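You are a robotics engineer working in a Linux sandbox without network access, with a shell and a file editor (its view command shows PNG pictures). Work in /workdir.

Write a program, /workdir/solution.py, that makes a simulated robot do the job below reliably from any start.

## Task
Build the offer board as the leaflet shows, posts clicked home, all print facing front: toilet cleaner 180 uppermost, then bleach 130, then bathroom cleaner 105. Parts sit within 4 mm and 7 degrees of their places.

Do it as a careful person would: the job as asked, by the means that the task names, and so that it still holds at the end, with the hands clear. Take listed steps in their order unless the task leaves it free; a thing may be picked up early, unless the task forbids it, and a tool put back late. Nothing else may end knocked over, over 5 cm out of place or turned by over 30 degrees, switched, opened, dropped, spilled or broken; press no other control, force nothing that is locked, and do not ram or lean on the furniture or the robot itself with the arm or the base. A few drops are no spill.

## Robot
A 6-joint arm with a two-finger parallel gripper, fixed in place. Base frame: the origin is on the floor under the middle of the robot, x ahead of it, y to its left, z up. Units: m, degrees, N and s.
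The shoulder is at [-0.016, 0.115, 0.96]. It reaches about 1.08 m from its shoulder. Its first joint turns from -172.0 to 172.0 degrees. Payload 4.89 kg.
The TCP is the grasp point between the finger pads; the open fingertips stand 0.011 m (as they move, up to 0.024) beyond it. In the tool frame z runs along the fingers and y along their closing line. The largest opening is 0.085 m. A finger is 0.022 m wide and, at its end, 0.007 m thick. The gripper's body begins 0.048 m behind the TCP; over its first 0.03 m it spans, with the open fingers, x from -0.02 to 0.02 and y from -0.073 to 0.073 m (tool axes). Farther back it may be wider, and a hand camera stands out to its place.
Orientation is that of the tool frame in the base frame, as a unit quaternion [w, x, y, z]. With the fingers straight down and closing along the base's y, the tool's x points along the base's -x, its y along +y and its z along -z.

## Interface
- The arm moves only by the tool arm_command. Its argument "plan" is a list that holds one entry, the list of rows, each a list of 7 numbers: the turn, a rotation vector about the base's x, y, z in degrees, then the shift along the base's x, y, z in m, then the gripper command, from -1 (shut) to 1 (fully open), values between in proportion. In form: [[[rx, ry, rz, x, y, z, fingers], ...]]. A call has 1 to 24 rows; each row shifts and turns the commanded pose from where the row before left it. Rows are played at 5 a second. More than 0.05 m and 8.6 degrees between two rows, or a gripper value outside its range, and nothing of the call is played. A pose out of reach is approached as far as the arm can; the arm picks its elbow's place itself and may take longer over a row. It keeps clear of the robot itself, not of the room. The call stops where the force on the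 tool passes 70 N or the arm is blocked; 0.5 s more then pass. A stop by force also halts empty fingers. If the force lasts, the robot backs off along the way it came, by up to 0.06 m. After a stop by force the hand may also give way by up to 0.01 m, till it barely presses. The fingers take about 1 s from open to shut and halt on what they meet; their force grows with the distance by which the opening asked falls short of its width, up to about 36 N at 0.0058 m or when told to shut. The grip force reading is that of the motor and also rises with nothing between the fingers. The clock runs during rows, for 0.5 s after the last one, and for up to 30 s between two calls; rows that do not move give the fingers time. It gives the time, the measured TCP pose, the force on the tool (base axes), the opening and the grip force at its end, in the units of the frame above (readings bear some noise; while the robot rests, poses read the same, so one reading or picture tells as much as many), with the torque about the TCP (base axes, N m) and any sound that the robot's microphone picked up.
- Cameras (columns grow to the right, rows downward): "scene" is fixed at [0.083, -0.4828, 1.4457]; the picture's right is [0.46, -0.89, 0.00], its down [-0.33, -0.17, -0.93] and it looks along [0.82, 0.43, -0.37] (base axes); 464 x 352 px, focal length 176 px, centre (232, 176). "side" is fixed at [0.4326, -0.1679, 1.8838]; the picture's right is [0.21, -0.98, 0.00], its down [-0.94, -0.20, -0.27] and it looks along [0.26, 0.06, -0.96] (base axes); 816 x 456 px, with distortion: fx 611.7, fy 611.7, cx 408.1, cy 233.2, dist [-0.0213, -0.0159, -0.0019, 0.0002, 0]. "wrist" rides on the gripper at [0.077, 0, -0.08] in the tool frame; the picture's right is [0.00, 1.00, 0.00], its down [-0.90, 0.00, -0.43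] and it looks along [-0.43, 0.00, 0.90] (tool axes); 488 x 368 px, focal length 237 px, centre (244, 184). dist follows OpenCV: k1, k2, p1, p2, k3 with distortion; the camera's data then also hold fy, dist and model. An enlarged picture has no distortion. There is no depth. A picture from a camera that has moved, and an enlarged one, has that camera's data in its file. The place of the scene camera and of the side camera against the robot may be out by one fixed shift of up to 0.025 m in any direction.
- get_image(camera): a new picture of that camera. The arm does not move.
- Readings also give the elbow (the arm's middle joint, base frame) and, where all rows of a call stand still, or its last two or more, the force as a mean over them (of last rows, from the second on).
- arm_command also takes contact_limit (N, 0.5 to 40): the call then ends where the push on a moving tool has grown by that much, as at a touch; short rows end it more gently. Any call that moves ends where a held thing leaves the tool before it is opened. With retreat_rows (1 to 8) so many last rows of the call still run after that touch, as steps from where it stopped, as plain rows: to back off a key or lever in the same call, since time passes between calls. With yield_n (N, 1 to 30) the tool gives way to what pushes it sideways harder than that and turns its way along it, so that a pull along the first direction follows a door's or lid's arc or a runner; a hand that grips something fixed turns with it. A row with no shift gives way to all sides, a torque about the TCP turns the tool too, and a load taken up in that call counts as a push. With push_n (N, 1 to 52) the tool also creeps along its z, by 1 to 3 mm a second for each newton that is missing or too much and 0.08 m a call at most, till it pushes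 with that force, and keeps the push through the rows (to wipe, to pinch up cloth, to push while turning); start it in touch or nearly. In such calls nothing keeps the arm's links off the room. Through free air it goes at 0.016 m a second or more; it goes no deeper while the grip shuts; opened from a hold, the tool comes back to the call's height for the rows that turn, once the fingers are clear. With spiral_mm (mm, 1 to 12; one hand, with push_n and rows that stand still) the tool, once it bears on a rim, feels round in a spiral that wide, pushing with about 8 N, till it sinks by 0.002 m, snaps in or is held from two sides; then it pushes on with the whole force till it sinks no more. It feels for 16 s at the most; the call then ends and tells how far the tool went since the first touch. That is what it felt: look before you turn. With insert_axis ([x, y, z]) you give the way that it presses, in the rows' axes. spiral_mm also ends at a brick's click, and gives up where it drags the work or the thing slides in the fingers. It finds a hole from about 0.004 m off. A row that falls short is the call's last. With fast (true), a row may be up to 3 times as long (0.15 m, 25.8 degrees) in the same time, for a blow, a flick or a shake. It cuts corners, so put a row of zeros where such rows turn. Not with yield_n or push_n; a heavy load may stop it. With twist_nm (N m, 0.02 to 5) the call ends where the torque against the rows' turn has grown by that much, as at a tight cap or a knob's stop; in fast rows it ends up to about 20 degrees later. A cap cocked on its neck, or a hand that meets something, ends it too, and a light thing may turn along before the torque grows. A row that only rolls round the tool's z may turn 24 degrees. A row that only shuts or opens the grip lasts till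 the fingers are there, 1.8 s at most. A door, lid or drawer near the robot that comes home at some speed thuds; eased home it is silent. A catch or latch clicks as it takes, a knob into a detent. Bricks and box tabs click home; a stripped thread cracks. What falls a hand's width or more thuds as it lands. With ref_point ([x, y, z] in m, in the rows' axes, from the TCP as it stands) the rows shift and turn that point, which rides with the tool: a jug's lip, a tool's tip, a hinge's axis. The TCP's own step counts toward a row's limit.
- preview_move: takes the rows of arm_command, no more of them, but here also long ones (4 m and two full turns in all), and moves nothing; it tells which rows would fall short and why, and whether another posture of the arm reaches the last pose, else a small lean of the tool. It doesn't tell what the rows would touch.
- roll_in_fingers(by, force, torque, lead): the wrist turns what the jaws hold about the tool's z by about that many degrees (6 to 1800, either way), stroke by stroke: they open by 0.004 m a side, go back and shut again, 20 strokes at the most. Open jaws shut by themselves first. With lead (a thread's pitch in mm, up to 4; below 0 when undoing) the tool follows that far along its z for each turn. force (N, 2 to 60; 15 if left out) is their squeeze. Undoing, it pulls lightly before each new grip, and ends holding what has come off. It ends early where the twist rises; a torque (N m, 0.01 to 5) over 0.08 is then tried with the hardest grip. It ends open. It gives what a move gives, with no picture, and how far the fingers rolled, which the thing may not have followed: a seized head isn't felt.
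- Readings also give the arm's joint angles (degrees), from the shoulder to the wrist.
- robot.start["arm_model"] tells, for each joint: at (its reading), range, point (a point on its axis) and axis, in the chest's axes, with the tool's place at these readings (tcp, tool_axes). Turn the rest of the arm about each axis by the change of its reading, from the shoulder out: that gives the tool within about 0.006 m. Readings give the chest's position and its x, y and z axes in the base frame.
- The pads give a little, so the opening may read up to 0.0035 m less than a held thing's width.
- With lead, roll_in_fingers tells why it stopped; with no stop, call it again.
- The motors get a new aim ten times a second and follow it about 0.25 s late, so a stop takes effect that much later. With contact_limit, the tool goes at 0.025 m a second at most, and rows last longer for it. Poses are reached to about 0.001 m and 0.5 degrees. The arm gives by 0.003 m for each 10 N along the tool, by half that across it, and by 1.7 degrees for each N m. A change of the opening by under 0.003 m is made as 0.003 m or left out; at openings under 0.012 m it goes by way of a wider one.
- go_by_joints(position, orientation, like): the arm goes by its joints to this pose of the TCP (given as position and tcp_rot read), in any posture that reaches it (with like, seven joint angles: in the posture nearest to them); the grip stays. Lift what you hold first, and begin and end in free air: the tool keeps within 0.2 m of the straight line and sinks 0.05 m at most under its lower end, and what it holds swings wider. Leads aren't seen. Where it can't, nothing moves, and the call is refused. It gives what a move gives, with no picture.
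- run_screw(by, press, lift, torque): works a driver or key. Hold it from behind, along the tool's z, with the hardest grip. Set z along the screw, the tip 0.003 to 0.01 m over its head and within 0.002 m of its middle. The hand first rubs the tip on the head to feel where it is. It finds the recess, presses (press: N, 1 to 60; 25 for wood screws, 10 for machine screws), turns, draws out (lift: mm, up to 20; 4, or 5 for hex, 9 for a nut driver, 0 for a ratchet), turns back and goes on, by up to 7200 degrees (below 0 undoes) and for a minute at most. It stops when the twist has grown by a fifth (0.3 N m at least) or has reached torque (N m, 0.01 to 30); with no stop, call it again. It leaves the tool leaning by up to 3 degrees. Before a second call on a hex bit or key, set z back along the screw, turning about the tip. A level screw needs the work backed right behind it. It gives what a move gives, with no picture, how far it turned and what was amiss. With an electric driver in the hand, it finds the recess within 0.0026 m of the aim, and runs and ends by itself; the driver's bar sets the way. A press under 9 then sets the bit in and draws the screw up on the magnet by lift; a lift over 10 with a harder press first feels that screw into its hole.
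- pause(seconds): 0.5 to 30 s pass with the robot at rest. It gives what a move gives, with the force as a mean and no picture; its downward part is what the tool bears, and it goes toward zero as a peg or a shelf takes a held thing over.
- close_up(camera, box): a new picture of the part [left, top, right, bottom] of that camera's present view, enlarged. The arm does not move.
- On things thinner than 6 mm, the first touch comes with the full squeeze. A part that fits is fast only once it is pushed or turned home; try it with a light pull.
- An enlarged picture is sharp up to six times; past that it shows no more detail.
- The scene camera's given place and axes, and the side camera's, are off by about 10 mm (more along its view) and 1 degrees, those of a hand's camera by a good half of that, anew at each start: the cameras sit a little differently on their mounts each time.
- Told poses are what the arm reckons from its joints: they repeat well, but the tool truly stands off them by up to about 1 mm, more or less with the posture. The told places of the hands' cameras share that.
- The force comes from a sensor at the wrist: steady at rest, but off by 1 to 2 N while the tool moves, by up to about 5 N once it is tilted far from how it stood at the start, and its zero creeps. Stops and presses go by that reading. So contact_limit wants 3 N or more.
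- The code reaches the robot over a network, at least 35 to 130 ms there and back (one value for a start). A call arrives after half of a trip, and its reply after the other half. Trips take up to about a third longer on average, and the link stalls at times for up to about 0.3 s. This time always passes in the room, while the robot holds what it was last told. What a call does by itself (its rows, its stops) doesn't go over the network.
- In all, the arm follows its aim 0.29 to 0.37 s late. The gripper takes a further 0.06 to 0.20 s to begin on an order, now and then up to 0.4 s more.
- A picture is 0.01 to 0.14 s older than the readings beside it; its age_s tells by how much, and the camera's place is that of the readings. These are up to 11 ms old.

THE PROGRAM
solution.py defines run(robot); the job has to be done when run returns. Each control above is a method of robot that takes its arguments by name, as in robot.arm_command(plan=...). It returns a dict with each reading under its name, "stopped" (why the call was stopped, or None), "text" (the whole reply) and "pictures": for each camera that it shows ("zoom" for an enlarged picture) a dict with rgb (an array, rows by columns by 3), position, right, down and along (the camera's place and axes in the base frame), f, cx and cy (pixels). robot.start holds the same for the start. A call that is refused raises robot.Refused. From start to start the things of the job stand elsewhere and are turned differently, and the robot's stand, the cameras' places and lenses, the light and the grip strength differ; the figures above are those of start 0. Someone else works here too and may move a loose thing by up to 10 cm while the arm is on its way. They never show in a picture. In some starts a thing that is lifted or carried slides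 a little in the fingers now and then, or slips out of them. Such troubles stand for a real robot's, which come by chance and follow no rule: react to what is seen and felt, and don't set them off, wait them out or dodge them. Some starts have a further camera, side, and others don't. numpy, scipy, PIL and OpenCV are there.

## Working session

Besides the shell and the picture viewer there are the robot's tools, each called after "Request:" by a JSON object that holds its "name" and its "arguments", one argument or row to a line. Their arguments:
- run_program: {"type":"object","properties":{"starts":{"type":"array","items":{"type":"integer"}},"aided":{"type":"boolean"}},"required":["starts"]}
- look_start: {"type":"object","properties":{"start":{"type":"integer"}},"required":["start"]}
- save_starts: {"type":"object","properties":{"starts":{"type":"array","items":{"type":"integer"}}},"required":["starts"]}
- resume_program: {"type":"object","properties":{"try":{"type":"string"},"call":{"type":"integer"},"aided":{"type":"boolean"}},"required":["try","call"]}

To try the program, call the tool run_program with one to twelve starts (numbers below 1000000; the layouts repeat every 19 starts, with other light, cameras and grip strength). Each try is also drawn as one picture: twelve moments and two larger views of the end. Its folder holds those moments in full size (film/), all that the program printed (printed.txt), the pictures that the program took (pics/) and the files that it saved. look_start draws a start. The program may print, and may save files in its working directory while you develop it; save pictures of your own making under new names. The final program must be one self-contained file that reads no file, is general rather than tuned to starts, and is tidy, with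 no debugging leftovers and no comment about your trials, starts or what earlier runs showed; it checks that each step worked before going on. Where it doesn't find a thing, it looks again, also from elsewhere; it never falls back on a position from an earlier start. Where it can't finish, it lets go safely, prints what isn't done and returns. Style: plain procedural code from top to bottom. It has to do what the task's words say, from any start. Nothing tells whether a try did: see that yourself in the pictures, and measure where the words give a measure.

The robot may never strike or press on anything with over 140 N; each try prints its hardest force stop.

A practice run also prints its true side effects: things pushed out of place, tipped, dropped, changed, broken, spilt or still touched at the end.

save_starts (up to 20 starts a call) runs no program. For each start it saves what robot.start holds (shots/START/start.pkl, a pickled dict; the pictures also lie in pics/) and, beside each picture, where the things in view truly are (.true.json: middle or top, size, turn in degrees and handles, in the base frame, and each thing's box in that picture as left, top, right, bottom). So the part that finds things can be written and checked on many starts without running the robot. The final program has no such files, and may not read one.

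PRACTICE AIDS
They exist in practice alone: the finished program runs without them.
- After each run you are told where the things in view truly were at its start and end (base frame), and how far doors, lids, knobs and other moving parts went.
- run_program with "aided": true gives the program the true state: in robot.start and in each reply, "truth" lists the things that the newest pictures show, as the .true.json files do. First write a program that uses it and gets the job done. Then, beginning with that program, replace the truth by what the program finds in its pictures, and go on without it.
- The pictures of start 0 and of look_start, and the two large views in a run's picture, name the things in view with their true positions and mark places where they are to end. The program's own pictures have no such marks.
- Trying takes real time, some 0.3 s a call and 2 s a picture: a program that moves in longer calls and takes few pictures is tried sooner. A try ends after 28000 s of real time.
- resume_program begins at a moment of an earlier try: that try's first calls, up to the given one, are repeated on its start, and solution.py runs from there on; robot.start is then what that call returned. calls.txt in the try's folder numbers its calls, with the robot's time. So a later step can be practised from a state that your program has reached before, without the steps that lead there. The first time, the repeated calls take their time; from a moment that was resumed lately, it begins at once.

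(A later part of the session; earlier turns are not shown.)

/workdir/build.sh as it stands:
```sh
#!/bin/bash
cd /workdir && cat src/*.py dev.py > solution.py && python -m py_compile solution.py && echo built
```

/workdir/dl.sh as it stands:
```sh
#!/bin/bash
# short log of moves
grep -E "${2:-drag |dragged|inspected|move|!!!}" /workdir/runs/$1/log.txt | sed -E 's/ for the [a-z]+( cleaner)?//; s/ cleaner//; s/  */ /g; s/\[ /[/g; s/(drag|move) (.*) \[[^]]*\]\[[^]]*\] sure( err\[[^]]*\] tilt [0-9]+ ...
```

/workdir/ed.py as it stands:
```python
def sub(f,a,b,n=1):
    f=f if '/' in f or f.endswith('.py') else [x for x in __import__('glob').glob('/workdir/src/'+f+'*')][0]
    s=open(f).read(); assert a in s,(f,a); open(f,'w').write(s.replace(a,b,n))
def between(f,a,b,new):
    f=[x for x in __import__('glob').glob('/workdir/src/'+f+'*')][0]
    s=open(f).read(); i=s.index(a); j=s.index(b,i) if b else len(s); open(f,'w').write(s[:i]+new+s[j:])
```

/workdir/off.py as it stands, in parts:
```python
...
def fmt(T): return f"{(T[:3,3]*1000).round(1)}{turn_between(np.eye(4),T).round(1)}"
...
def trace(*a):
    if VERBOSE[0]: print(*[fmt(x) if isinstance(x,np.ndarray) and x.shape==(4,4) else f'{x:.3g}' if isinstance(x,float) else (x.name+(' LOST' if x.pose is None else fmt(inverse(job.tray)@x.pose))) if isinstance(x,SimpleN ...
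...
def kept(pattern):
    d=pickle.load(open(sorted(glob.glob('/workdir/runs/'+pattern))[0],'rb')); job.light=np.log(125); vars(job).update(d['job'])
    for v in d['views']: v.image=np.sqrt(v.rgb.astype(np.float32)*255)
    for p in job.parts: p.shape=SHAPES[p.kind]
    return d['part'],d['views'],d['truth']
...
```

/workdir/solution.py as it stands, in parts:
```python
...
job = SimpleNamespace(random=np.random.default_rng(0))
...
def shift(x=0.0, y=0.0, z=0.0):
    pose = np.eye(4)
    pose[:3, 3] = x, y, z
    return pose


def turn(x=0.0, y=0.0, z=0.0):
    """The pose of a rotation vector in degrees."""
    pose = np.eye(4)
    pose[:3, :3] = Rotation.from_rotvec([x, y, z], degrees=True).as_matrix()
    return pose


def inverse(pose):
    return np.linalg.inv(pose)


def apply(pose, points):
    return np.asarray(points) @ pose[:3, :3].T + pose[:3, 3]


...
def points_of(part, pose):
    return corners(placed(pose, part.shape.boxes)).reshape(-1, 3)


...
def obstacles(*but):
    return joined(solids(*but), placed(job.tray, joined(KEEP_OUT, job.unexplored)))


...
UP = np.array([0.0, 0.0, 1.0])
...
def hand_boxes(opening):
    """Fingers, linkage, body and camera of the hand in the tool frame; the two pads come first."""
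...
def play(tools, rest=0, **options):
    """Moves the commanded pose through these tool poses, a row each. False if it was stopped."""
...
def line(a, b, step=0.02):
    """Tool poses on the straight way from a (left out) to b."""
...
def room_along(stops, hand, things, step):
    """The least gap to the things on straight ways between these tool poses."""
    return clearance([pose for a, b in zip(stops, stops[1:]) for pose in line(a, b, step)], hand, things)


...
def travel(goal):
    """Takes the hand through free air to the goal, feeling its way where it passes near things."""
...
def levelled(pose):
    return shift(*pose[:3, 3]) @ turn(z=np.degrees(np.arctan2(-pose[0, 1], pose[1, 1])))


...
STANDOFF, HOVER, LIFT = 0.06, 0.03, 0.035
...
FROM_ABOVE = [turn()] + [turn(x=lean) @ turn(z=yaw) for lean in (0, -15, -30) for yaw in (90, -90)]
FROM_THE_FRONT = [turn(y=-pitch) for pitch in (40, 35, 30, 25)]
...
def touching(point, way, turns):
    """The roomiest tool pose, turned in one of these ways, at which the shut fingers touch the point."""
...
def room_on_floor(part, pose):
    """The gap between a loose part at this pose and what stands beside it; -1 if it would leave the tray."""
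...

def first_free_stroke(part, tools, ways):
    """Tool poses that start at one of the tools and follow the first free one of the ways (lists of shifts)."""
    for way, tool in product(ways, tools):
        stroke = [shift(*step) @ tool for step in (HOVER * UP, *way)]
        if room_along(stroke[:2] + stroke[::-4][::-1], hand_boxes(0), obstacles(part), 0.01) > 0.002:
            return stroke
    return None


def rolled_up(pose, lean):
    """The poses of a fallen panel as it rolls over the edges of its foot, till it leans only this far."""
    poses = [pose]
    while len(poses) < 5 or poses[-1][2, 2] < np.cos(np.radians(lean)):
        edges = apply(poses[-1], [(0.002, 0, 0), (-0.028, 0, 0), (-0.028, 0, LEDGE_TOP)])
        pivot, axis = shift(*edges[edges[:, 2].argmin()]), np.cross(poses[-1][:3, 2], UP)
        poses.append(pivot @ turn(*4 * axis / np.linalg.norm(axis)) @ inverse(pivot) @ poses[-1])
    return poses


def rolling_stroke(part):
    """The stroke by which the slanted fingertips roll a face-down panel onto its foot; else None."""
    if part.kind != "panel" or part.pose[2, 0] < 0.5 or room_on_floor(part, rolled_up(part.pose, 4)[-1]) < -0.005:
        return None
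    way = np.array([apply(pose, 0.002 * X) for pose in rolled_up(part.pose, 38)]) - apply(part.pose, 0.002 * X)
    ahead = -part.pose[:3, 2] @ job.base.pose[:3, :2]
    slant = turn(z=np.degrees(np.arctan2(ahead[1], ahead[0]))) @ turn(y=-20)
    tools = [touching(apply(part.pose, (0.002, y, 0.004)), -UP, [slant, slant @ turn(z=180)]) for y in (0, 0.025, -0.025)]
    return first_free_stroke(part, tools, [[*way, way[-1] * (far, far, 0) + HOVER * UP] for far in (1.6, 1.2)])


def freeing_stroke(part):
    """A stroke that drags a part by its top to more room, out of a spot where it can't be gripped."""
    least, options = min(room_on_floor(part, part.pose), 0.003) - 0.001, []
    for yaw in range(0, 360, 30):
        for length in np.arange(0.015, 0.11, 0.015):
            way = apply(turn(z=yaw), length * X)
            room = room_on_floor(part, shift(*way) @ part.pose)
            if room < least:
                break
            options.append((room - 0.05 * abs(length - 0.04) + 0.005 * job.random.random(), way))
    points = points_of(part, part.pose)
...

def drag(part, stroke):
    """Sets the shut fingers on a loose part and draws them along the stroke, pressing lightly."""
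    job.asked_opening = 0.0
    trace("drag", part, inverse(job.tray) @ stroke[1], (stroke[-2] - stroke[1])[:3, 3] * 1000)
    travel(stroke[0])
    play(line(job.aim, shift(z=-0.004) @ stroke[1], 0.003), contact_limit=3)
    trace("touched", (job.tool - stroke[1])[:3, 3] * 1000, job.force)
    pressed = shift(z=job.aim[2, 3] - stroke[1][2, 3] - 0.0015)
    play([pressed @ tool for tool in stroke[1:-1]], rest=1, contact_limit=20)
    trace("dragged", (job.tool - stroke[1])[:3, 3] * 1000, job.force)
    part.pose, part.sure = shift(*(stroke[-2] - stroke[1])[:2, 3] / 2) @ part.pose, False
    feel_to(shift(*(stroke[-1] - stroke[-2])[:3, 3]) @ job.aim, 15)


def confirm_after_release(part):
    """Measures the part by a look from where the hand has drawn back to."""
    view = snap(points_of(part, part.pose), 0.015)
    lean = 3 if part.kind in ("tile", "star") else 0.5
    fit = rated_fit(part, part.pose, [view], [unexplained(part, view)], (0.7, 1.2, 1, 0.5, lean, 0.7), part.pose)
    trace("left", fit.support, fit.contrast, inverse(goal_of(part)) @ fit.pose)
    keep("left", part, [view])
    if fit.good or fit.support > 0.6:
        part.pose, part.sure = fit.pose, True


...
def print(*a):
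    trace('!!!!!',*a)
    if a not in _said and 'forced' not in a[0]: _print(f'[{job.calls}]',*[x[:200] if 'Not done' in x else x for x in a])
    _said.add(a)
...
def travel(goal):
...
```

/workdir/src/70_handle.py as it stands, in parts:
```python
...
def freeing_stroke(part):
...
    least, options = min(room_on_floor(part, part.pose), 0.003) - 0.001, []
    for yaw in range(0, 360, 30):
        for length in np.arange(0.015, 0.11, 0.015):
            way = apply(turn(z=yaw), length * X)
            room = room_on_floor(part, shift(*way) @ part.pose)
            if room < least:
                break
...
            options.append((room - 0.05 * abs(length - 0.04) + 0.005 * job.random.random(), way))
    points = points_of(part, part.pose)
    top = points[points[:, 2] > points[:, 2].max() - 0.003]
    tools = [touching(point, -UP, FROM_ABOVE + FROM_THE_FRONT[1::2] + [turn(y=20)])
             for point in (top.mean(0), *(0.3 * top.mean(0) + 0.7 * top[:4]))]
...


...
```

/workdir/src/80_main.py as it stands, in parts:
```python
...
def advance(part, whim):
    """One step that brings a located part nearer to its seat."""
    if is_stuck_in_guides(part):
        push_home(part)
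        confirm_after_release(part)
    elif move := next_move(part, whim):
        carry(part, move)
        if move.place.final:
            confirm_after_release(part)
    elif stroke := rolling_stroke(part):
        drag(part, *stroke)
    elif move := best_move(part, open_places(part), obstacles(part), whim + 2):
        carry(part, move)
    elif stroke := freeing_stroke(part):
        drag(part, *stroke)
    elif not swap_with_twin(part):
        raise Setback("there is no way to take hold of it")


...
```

Request:
{"name": "resume_program", "arguments": {
  "try": "045_start111",
  "call": 142,
  "aided": true
}}

```text
start 111: the program ran to its end; ended at 501 s after 55 calls; force stops 0; side effects: none; picture: runs/050_start111/film.png
truly, at the start (base frame, m): orange offer panel middle [0.717, 0.347, 0.774], turned 76.0 degrees; figure one tile middle [0.695, -0.195, 0.771], turned -90.0 degrees; figure zero tile middle [0.743, -0.253, 0.771], turned -90.0 degrees; figure five tile middle [0.647, -0.311, 0.771], turned -90.0 degrees; blue offer panel middle [0.85, 0.358, 0.774], turned 93.0 degrees; figure one tile middle [0.647, -0.137, 0.771], turned -90.0 degrees; figure three tile middle [0.695, -0.311, 0.771], turned -90.0 degrees; figure zero tile middle [0.743, -0.195, 0.771], turned -90.0 degrees; teal offer panel middle [0.644, 0.333, 0.774], turned -90.0 degrees; figure one tile middle [0.743, -0.311, 0.771], turned -90.0 degrees; figure eight tile middle [0.647, -0.253, 0.771], turned -90.0 degrees; figure zero tile middle [0.695, -0.137, 0.771], turned -90.0 degrees; yellow header panel middle [0.892, 0.333, 0.777], turned -90.0 degrees; post cap middle [0.599, 0.039, 0.753], turned 105.0 degrees; post cap middle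 [0.813, -0.197, 0.757], turned -136.0 degrees; red star middle [0.662, 0.048, 0.788], turned -90.0 degrees
truly, at the end (base frame, m): orange offer panel middle [0.799, 0.049, 0.796], turned -90.0 degrees; figure one tile middle [0.695, -0.195, 0.771], turned -90.0 degrees; figure zero tile middle [0.743, -0.253, 0.771], turned -90.0 degrees; figure five tile middle [0.647, -0.311, 0.771], turned -90.0 degrees; blue offer panel middle [0.85, 0.358, 0.774], turned 93.0 degrees; figure one tile middle [0.647, -0.137, 0.771], turned -90.0 degrees; figure three tile middle [0.695, -0.311, 0.771], turned -90.0 degrees; figure zero tile middle [0.743, -0.195, 0.771], turned -90.0 degrees; teal offer panel middle [0.625, 0.333, 0.774], turned -86.0 degrees; figure one tile middle [0.743, -0.311, 0.771], turned -90.0 degrees; figure eight tile middle [0.647, -0.253, 0.771], turned -90.0 degrees; figure zero tile middle [0.695, -0.137, 0.771], turned -90.0 degrees; yellow header panel middle [0.892, 0.333, 0.777], turned -90.0 degrees; post cap middle [0.598, 0.04, 0.753], turned 104.0 degrees; post cap middle [0.813, -0.197, 0.757], turned -136.0 degrees; red star middle [0.662, 0.048, 0.788], turned -90.0 degrees
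045_start111/k0142_inspect.pkl
RESULT True
{'arm_command': 147.2, 'all': 469, 'close_up': 5.4, 'get_image': 0.4}
```

Request:
{"name": "resume_program", "arguments": {
  "try": "039_start105",
  "call": 266,
  "aided": true
}}

```text
start 105: the program ran to its end; ended at 980 s after 75 calls; force stops 0; side effects: none; picture: runs/051_start105/film.png
truly, at the start (base frame, m): orange offer panel middle [0.582, 0.35, 0.774], turned -73.0 degrees; figure one tile middle [0.545, -0.195, 0.771], turned -90.0 degrees; figure zero tile middle [0.593, -0.253, 0.771], turned -90.0 degrees; figure five tile middle [0.497, -0.311, 0.771], turned -90.0 degrees; blue offer panel middle [0.657, 0.36, 0.774], turned 91.0 degrees; figure one tile middle [0.497, -0.137, 0.771], turned -90.0 degrees; figure three tile middle [0.545, -0.311, 0.771], turned -90.0 degrees; figure zero tile middle [0.593, -0.195, 0.771], turned -90.0 degrees; teal offer panel middle [0.494, 0.333, 0.774], turned -90.0 degrees; figure one tile middle [0.593, -0.311, 0.771], turned -90.0 degrees; figure eight tile middle [0.497, -0.253, 0.771], turned -90.0 degrees; figure zero tile middle [0.545, -0.137, 0.771], turned -90.0 degrees; yellow header panel middle [0.742, 0.333, 0.777], turned -90.0 degrees; post cap middle [0.496, 0.179, 0.757], turned -77.0 degrees; post cap middle [0.496, -0.08, 0.757], turned 88.0 degrees; red star middle [0.512, 0.048, 0.788], turned -90.0 degrees
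truly, at the end (base frame, m): orange offer panel middle [0.577, 0.345, 0.754], turned -90.0 degrees; figure one tile middle [0.545, -0.195, 0.771], turned -90.0 degrees; figure zero tile middle [0.593, -0.252, 0.771], turned -90.0 degrees; figure five tile middle [0.497, -0.311, 0.771], turned -90.0 degrees; blue offer panel middle [0.657, 0.361, 0.774], turned 91.0 degrees; figure one tile middle [0.497, -0.137, 0.771], turned -90.0 degrees; figure three tile middle [0.545, -0.311, 0.771], turned -90.0 degrees; figure zero tile middle [0.593, -0.192, 0.774], turned -90.0 degrees; teal offer panel middle [0.494, 0.333, 0.774], turned -90.0 degrees; figure one tile middle [0.593, -0.311, 0.771], turned -90.0 degrees; figure eight tile middle [0.497, -0.253, 0.771], turned -90.0 degrees; figure zero tile middle [0.545, -0.137, 0.771], turned -90.0 degrees; yellow header panel middle [0.742, 0.333, 0.777], turned -90.0 degrees; post cap middle [0.496, 0.179, 0.757], turned -77.0 degrees; post cap middle [0.496, -0.08, 0.757], turned 88.0 degrees; red star middle [0.514, 0.048, 0.788], turned -90.0 degrees
039_start105/k0266_inspect.pkl
RESULT False
{'arm_command': 180.9, 'all': 861, 'close_up': 8.4, 'get_image': 0.4}
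```

```bash
cd /workdir && for r in $(ls runs | tail -2); do ./dl.sh $r "inspected|move|!!!|drag|seated|touched" | head -30; done
```

```text
[149] inspected bathroom panel [-123.7 316.5 -20. ][125.5 3.8 -125.5] sure err[-1. 0. -0.] tilt 90/90
[149] move 6.29 [-37. -20. 5.][69.3 69.3 69.3] to [-108.5 155. -20.6][0. 45. 0.]
[167] seated [0.5 -0.1 0.3][-0. 0.2 0.1]
[178] inspected bathroom panel [-109.8 154.5 -22. ][-0. -0. -0.5] sure err[0. -0. -0.] tilt 0/0
[178] move 0.222 [-0. -18. 48.9][127.3 127.3 0. ] to final
[193] seated [0.1 -0.4 0.6][0.2 -0.4 0. ]
[196] !!!!! RESULT True bathroom panel [0.1 0.4 0.2][-0. 0. 0.1] sure err[0. -0. -0.] tilt 0/0
[273] inspected bathroom panel [-85. 267.6 7.4][0.4 -123.2 0.3] sure err[0. -1. -0.] tilt 123/124
[280] inspected bathroom panel [-85. 267.5 7.5][0.4 -123.3 0.2] sure err[0. -1. -0.] tilt 123/124
[280] drag [-87.2 267.4 33. ][-0.6 160. 0.1] [42.6 0.3 -13.7]
[282] touched [0.5 -0.1 0.5] [1. -0.3 0.7]
[283] dragged [36.6 0.1 0.3] [1.2 0.6 0.2]
[292] inspected bathroom panel [-72.9 267.5 7. ][0.4 -126.2 0.2] sure err[1. -1. -1.] tilt 126/124
[292] drag [-74.1 267.5 32.3][0.1 180. -0. ] [0. 45. 0.]
[294] touched [-0.3 -0.2 -0.4] [0.9 -0.5 0.2]
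[295] dragged [0.3 44.2 -0.5] [0.3 -1.6 5.2]
[303] inspected bathroom panel [-71.4 311.7 7.3][0.3 -123.3 0.4] sure err[-0. -1. -0.] tilt 123/124
[303] drag [-72.5 311.7 32.7][0.1 180. -0. ] [0. 15. 0.]
[305] touched [0.3 -0.6 -0.7] [0.8 0.5 0.5]
[306] dragged [0.8 14. -0.8] [0.7 -1.9 3.3]
[314] inspected bathroom panel [-71. 326.5 7.4][0.3 -123.1 0.4] sure err[0. -1. -0.] tilt 123/124
[314] drag [-72.1 326.5 32.8][0.1 180. -0. ] [0. -30. 0.]
[316] touched [0.7 0.2 -0.6] [-0.1 0.6 1.1]
[317] dragged [0.3 -29.9 -0.9] [0.2 1.4 4.9]
[325] inspected bathroom panel [-72.1 296.3 7.3][0.5 -124.8 0.5] sure err[-0. -1. -1.] tilt 125/124
[325] drag [-73.2 296.3 32.7][0.1 180. -0. ] [0. 15. 0.]
[327] touched [0.7 -0.3 -0.7] [0.5 0.2 0.9]
[328] dragged [0.6 14.7 -0.9] [0.6 -2.2 5.1]
[336] inspected bathroom panel [-71.8 311.3 7.4][0.4 -123.6 0.3] sure err[1. -1. -0.] tilt 124/124
[336] drag [-72.9 311.3 32.8][0.1 180. -0. ] [0. -15. 0.]
[338] touched [0.4 0.2 -0.8] [-0.3 -0.4 0.7]
[339] dragged [0.9 -14.7 -0.8] [0.5 2.6 4.8]
[340] !!!!! RESULT False bathroom panel [-71.8 303.8 7.4][0.4 -123.6 0.3] err[-0. 6. -0.] tilt 124/124
```

```bash
cd /workdir && cat > /tmp/e1.py <<'E'
exec(open('/workdir/ed.py').read())
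between('70','def first_free_stroke(','def confirm_after_release(','''def first_free_stroke(part, tools, ways):
    """One of the tool poses and the first of the ways along which the shut fingers can go from it; else None."""
    for way, tool in product(ways, tools):
        if room_along([shift(z=HOVER) @ tool, tool, shift(*way) @ tool], hand_boxes(0), obstacles(part), 0.01) > 0.002:
            return tool, way
    return None


def is_face_down(part):
    return part.kind == "panel" and part.pose[2, 0] > 0.5


def rolled_up(pose):
    """Where a face-down panel stands when it has been rolled over its ledge."""
    return levelled(pose @ shift(x=-0.028)) @ shift(x=0.028)


def rolling_stroke(part):
    """The stroke that rolls a face-down panel onto its foot, by the upper edge of that foot; else None."""
    if not is_face_down(part) or room_on_floor(part, rolled_up(part.pose)) < -0.003:
        return None
    slant = inverse(levelled(job.base.pose)) @ levelled(part.pose)
    slant[:3, 3] = 0
    turns = [slant @ turn(y=-15) @ turn(z=yaw) for yaw in (0, 180)]
    tools = [touching(apply(part.pose, (0.002, y, 0.004)), -UP, turns) for y in (0, 0.025, -0.025)]
    return first_free_stroke(part, tools, [length * levelled(part.pose)[:3, 0] for length in (0.06, 0.05, 0.04)])


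def freeing_stroke(part):
    """A stroke that drags a part by its top to more room, out of a spot where it can't be gripped or rolled."""
    least, options = min(room_on_floor(part, part.pose), 0.003) - 0.001, []
    for yaw in range(0, 360, 30):
        for length in np.arange(0.015, 0.11, 0.015):
            way = apply(turn(z=yaw), length * X)
            room = room_on_floor(part, shift(*way) @ part.pose)
            if room < least:
                break
            if is_face_down(part):
                room = min(room + 0.015, room_on_floor(part, shift(*way) @ rolled_up(part.pose)))
            options.append((room - 0.05 * abs(length - 0.04) + 0.005 * job.random.random(), way))
    points = points_of(part, part.pose)
    top = points[points[:, 2] > points[:, 2].max() - 0.003]
    if is_face_down(part):
        top = top - 0.015 * levelled(part.pose)[:3, 0] * 0
    tools = [touching(point, -UP, FROM_ABOVE + FROM_THE_FRONT[1::2] + [turn(y=20)])
             for point in (top.mean(0), *(0.3 * top.mean(0) + 0.7 * top[:4]))]
    return first_free_stroke(part, tools, [way for _, way in sorted(options, key=lambda option: -option[0])])


def drag(part, tool, way):
    """Presses the shut fingers on a loose part and draws them along the way."""
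    job.asked_opening = 0.0
    trace("drag", part, inverse(job.tray) @ tool, way * 1000)
    travel(shift(z=HOVER) @ tool)
    play(line(job.aim, shift(z=-0.004) @ tool, 0.003), contact_limit=3)
    trace("touched", (job.tool - tool)[:3, 3] * 1000, job.force)
    steps = line(job.aim, shift(*way) @ job.aim, np.linalg.norm(way) / 20)
    play([job.aim] * 4 + steps, push_n=8, insert_axis=(-UP).tolist())
    trace("dragged", (job.tool - tool)[:3, 3] * 1000, job.force)
    job.aim, part.pose, part.sure = job.tool, shift(*way / 2) @ part.pose, False
    play(line(job.aim, shift(*way / 5 + STANDOFF * UP) @ job.aim, 0.005), rest=1, contact_limit=15)


''')
sub('70','''    if is_face_down(part):
        top = top - 0.015 * levelled(part.pose)[:3, 0] * 0
''','')
sub('80','drag(part, stroke)','drag(part, *stroke)',2)
E
python /tmp/e1.py; python - <<'E'
exec(open('/workdir/off.py').read())
for a in ('051_start105/k0280','051_start105/k0292'):
    part,views,tr=kept(a+'*.pkl')
    s=rolling_stroke(part); print(fmt(inverse(job.tray)@part.pose),fmt(inverse(job.tray)@rolled_up(part.pose)),s and (fmt(inverse(job.tray)@s[0]),s[1]), freeing_stroke(part)[1])
E
./build.sh && echo "RESUME=['045_start117/k0170_inspect.pkl','045_start111/k0142_inspect.pkl','039_start105/k0266_inspect.pkl']; ONLY=True; ATTEMPTS=4" >> solution.py
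```

```text
[-85.  267.6   7.4][   0.4 -123.2    0.3] [-41.7 267.9 -16.1][0.  0.  0.4] ('[-84.9 267.6  32.6][ -0.6 165.    0.1]', array([0.04  , 0.0002, 0.    ])) [-0.013   0.0075  0.    ]
[-63.7 267.6   7.5][   0.4 -123.3    0.2] [-20.4 267.9 -15.9][0.  0.  0.4] None [-0.03   0.052  0.   ]
built
```

```bash
cd /workdir && ls && cat build.sh && tail -5 solution.py && wc -l src/* && cat dev.py
```

```text
__pycache__
build.sh
cal0.npy
dev.py
dl.sh
ed.py
exp.py
lg.sh
lib0.py
log.sh
main0.py
main1.py
meas.py
mont.py
off.py
orth.py
pics
runs
shots
solution.py
src
start0
view
#!/bin/bash
cd /workdir && cat src/*.py dev.py > solution.py && python -m py_compile solution.py && echo built
        trace('!!!!! GIVEN UP',part); _given_up.add(part.name); return True
    return ok
_stand_up=stand_up
def stand_up(kind): return True if DROPS else _stand_up(kind)
RESUME=['045_start117/k0170_inspect.pkl','045_start111/k0142_inspect.pkl','039_start105/k0266_inspect.pkl']; ONLY=True; ATTEMPTS=4
   121 src/10_head.py
   107 src/20_shapes.py
   115 src/25_world.py
   155 src/30_arm.py
   120 src/35_route.py
   155 src/40_fit.py
    19 src/45_calibrate.py
   352 src/50_find.py
   204 src/55_survey.py
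   226 src/60_grip.py
   333 src/70_handle.py
   121 src/75_figures.py
   151 src/80_main.py
  2179 total


# ---- development hooks
import pickle as _pk, time as _tm, copy as _cp, traceback as _tb
np.set_printoptions(suppress=True, linewidth=200, precision=2)
RESUME=None
_T={}; _t0=_tm.time(); _log=open('log.txt','a'); _truth={}
def fmt(T): return f"{(T[:3,3]*1000).round(1)}{turn_between(np.eye(4),T).round(1)}"
def _true(p):
    key={'panel':p.colour,'tile':{'0':'zero','1':'one','2':'two','3':'three','4':'four','5':'five','7':'seven','8':'eight'}.get(p.digit),'post':'sign post'}.get(p.kind,p.kind)
    c=middle_of(p,p.pose); ts=[t for t in _truth.get('now',[]) if key in t['name']]
    if not ts: return ''
    t=min(ts,key=lambda t:np.linalg.norm(c-t['centre']))
    return f" err{((c-t['centre'])*1000).round(0)} tilt {np.degrees(np.arccos(np.clip(p.pose[2,2],-1,1))):.0f}/{t.get('tilt')}"
def trace(*a):
    out=[]
    for x in a:
        if isinstance(x,np.ndarray): out.append(fmt(x) if x.shape==(4,4) else str(x.round(1)))
        elif isinstance(x,float): out.append(f"{x:.3g}")
        elif isinstance(x,SimpleNamespace): out.append(x.name+(' LOST' if x.pose is None else ' '+fmt(inverse(job.tray)@x.pose)+(' sure' if x.sure else '')+_true(x)))
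        else: out.append(str(x).replace("'",""))
    _log.write(f"[{job.calls}] "+' '.join(out)+'\n'); _log.flush()
_print=print
_said=set()
def print(*a):
    trace('!!!!!',*a)
    if a not in _said and 'forced' not in a[0]: _print(f'[{job.calls}]',*[x[:200] if 'Not done' in x else x for x in a])
    _said.add(a)
def _state(): return {k:v for k,v in vars(job).items() if k not in ('robot','lens')}
def keep(tag,part,views):
    vs=[_cp.copy(v) for v in views]
    for v in vs: del v.image
    _pk.dump(dict(views=vs,job=_state(),part=part,truth=_truth.get('now')),open(f'k{job.calls:04d}_{tag}.pkl','wb'))
class _Count:
    def __init__(s,r): s.r=r; s.start=r.start; s.Refused=r.Refused
    def __getattr__(s,n):
        def f(**k):
            job.calls+=1
            t=_tm.time(); r=getattr(s.r,n)(**k)
            _T[n]=round(_T.get(n,0)+_tm.time()-t,1); _T['all']=round(_tm.time()-_t0)
            if r.get('truth'):
                tr=r['truth']; _truth['now']=tr['things'] if isinstance(tr,dict) and 'things' in tr else tr
            h=r['text'].partition('heard:')[2].split('\n')[0]
            if h: trace('heard',h)
            if r.get('stopped') and 'contact_limit' not in k: trace('STOPPED',r['stopped'])
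            return r
        return f
def checkpoint(): _pk.dump(dict(_state(),lens=job.lens),open(f'ck{job.calls:04d}.pkl','wb'))
_run=run
def run(robot):
    job.calls=0
    try:
        if RESUME and robot.start['t']>0:
            import glob as _g
            def _when(x):
                n=int(''.join(c for c in x.split('/')[1] if c.isdigit()))
                return [float(l.split()[1]) for l in open('/workdir/runs/'+x.split('/')[0]+'/calls.txt') if l.split()[0]==str(n)][0]
            f=RESUME if isinstance(RESUME,str) else min(RESUME,key=lambda x:abs(_when(x)-robot.start['t'])); _print(f)
            d=_pk.load(open('/workdir/runs/'+f,'rb'))
            if 'job' in d: d=dict(d['job'],lens=_pk.load(open(sorted(_g.glob('/workdir/runs/'+f.split('/')[0]+'/ck*'))[0],'rb'))['lens'])
            job.light=np.log(125); vars(job).update(d); job.robot=_Count(robot)
            if job.wanted: job.wanted.sure=False
            if 'tcp_rot' in robot.start: note(robot.start)
            for p in job.parts: p.shape=SHAPES[p.kind]
            build()
        else: _run(_Count(robot))
        job.robot.get_image(camera='wrist')
        for p in job.parts:
            if p.pose is not None and p.parent: trace('end',p)
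    except _Done: job.robot.get_image(camera='wrist')
    except Exception: print(_tb.format_exc()[-900:])
    trace(_T); _print(_T)


# ---- practice only: drop carried parts on purpose, to exercise the recovery
DROPS=None
_dropped={}; _given_up=set(); _travel=travel; _fit_part=fit_part
def travel(goal):
    p=job.held
    if DROPS and p is not None and job.move.place.final and p.name not in _dropped:
        if not hasattr(job,'rng'): job.rng=np.random.default_rng(int(abs(job.mount[0,3]*1e9))%100000)
        _dropped[p.name]=job.rng.random()<DROPS.get(p.kind,0)
        path=route(job.aim,goal,carried_boxes(),obstacles()) if _dropped[p.name] else None
        if path:
            k=int(job.rng.integers(0,min(len(path),22)))
            f0=-1.0; f1=2*(job.opening+0.02)/FULL_OPENING-1
            tools=[job.aim]+path[:k+2]
            rows=[[*turn_between(a,b).tolist(),*(b[:3,3]-a[:3,3]).tolist(),f0 if i<k else f1] for i,(a,b) in enumerate(zip(tools,tools[1:]))]
            job.held=None
            note(job.robot.arm_command(plan=[rows])); job.aim=job.tool; job.asked_opening=job.opening
            set_fingers(job.move.grip.width+0.02)
            lose(p,job.tool@job.in_hand); trace('DROPPED at',k,'of',len(path),(apply(inverse(job.tray),p.last_seen)*1000))
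            raise Setback('forced drop')
    _travel(goal)
ONLY=None
class _Done(BaseException): pass
def fit_part(part):
    if part.name in _given_up: return True
    ok=_fit_part(part)
    if ONLY:
        trace('!!!!! RESULT',ok,part); _print('RESULT',ok); raise _Done()
    if not ok and DROPS and part.kind in('tile','cap','star'):
        trace('!!!!! GIVEN UP',part); _given_up.add(part.name); return True
    return ok
_stand_up=stand_up
def stand_up(kind): return True if DROPS else _stand_up(kind)
```

Request:
{"name": "resume_program", "arguments": {
  "try": "039_start105",
  "call": 266,
  "aided": true
}}

```text
start 105: the program ran to its end; ended at 883 s after 45 calls; force stops 0; side effects: none; picture: runs/052_start105/film.png
truly, at the start (base frame, m): orange offer panel middle [0.582, 0.35, 0.774], turned -73.0 degrees; figure one tile middle [0.545, -0.195, 0.771], turned -90.0 degrees; figure zero tile middle [0.593, -0.253, 0.771], turned -90.0 degrees; figure five tile middle [0.497, -0.311, 0.771], turned -90.0 degrees; blue offer panel middle [0.657, 0.36, 0.774], turned 91.0 degrees; figure one tile middle [0.497, -0.137, 0.771], turned -90.0 degrees; figure three tile middle [0.545, -0.311, 0.771], turned -90.0 degrees; figure zero tile middle [0.593, -0.195, 0.771], turned -90.0 degrees; teal offer panel middle [0.494, 0.333, 0.774], turned -90.0 degrees; figure one tile middle [0.593, -0.311, 0.771], turned -90.0 degrees; figure eight tile middle [0.497, -0.253, 0.771], turned -90.0 degrees; figure zero tile middle [0.545, -0.137, 0.771], turned -90.0 degrees; yellow header panel middle [0.742, 0.333, 0.777], turned -90.0 degrees; post cap middle [0.496, 0.179, 0.757], turned -77.0 degrees; post cap middle [0.496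, -0.08, 0.757], turned 88.0 degrees; red star middle [0.512, 0.048, 0.788], turned -90.0 degrees
truly, at the end (base frame, m): orange offer panel middle [0.649, 0.047, 0.796], turned -90.0 degrees; figure one tile middle [0.545, -0.195, 0.771], turned -90.0 degrees; figure zero tile middle [0.593, -0.252, 0.771], turned -90.0 degrees; figure five tile middle [0.497, -0.311, 0.771], turned -90.0 degrees; blue offer panel middle [0.657, 0.361, 0.774], turned 91.0 degrees; figure one tile middle [0.497, -0.137, 0.771], turned -90.0 degrees; figure three tile middle [0.545, -0.311, 0.771], turned -90.0 degrees; figure zero tile middle [0.593, -0.192, 0.774], turned -90.0 degrees; teal offer panel middle [0.494, 0.333, 0.774], turned -90.0 degrees; figure one tile middle [0.593, -0.311, 0.771], turned -90.0 degrees; figure eight tile middle [0.497, -0.253, 0.771], turned -90.0 degrees; figure zero tile middle [0.545, -0.137, 0.771], turned -90.0 degrees; yellow header panel middle [0.742, 0.333, 0.777], turned -90.0 degrees; post cap middle [0.496, 0.179, 0.757], turned -77.0 degrees; post cap middle [0.496, -0.08, 0.757], turned 88.0 degrees; red star middle [0.514, 0.048, 0.788], turned -90.0 degrees
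039_start105/k0266_inspect.pkl
RESULT True
{'arm_command': 131.4, 'all': 819, 'close_up': 6.9, 'get_image': 0.4}
```

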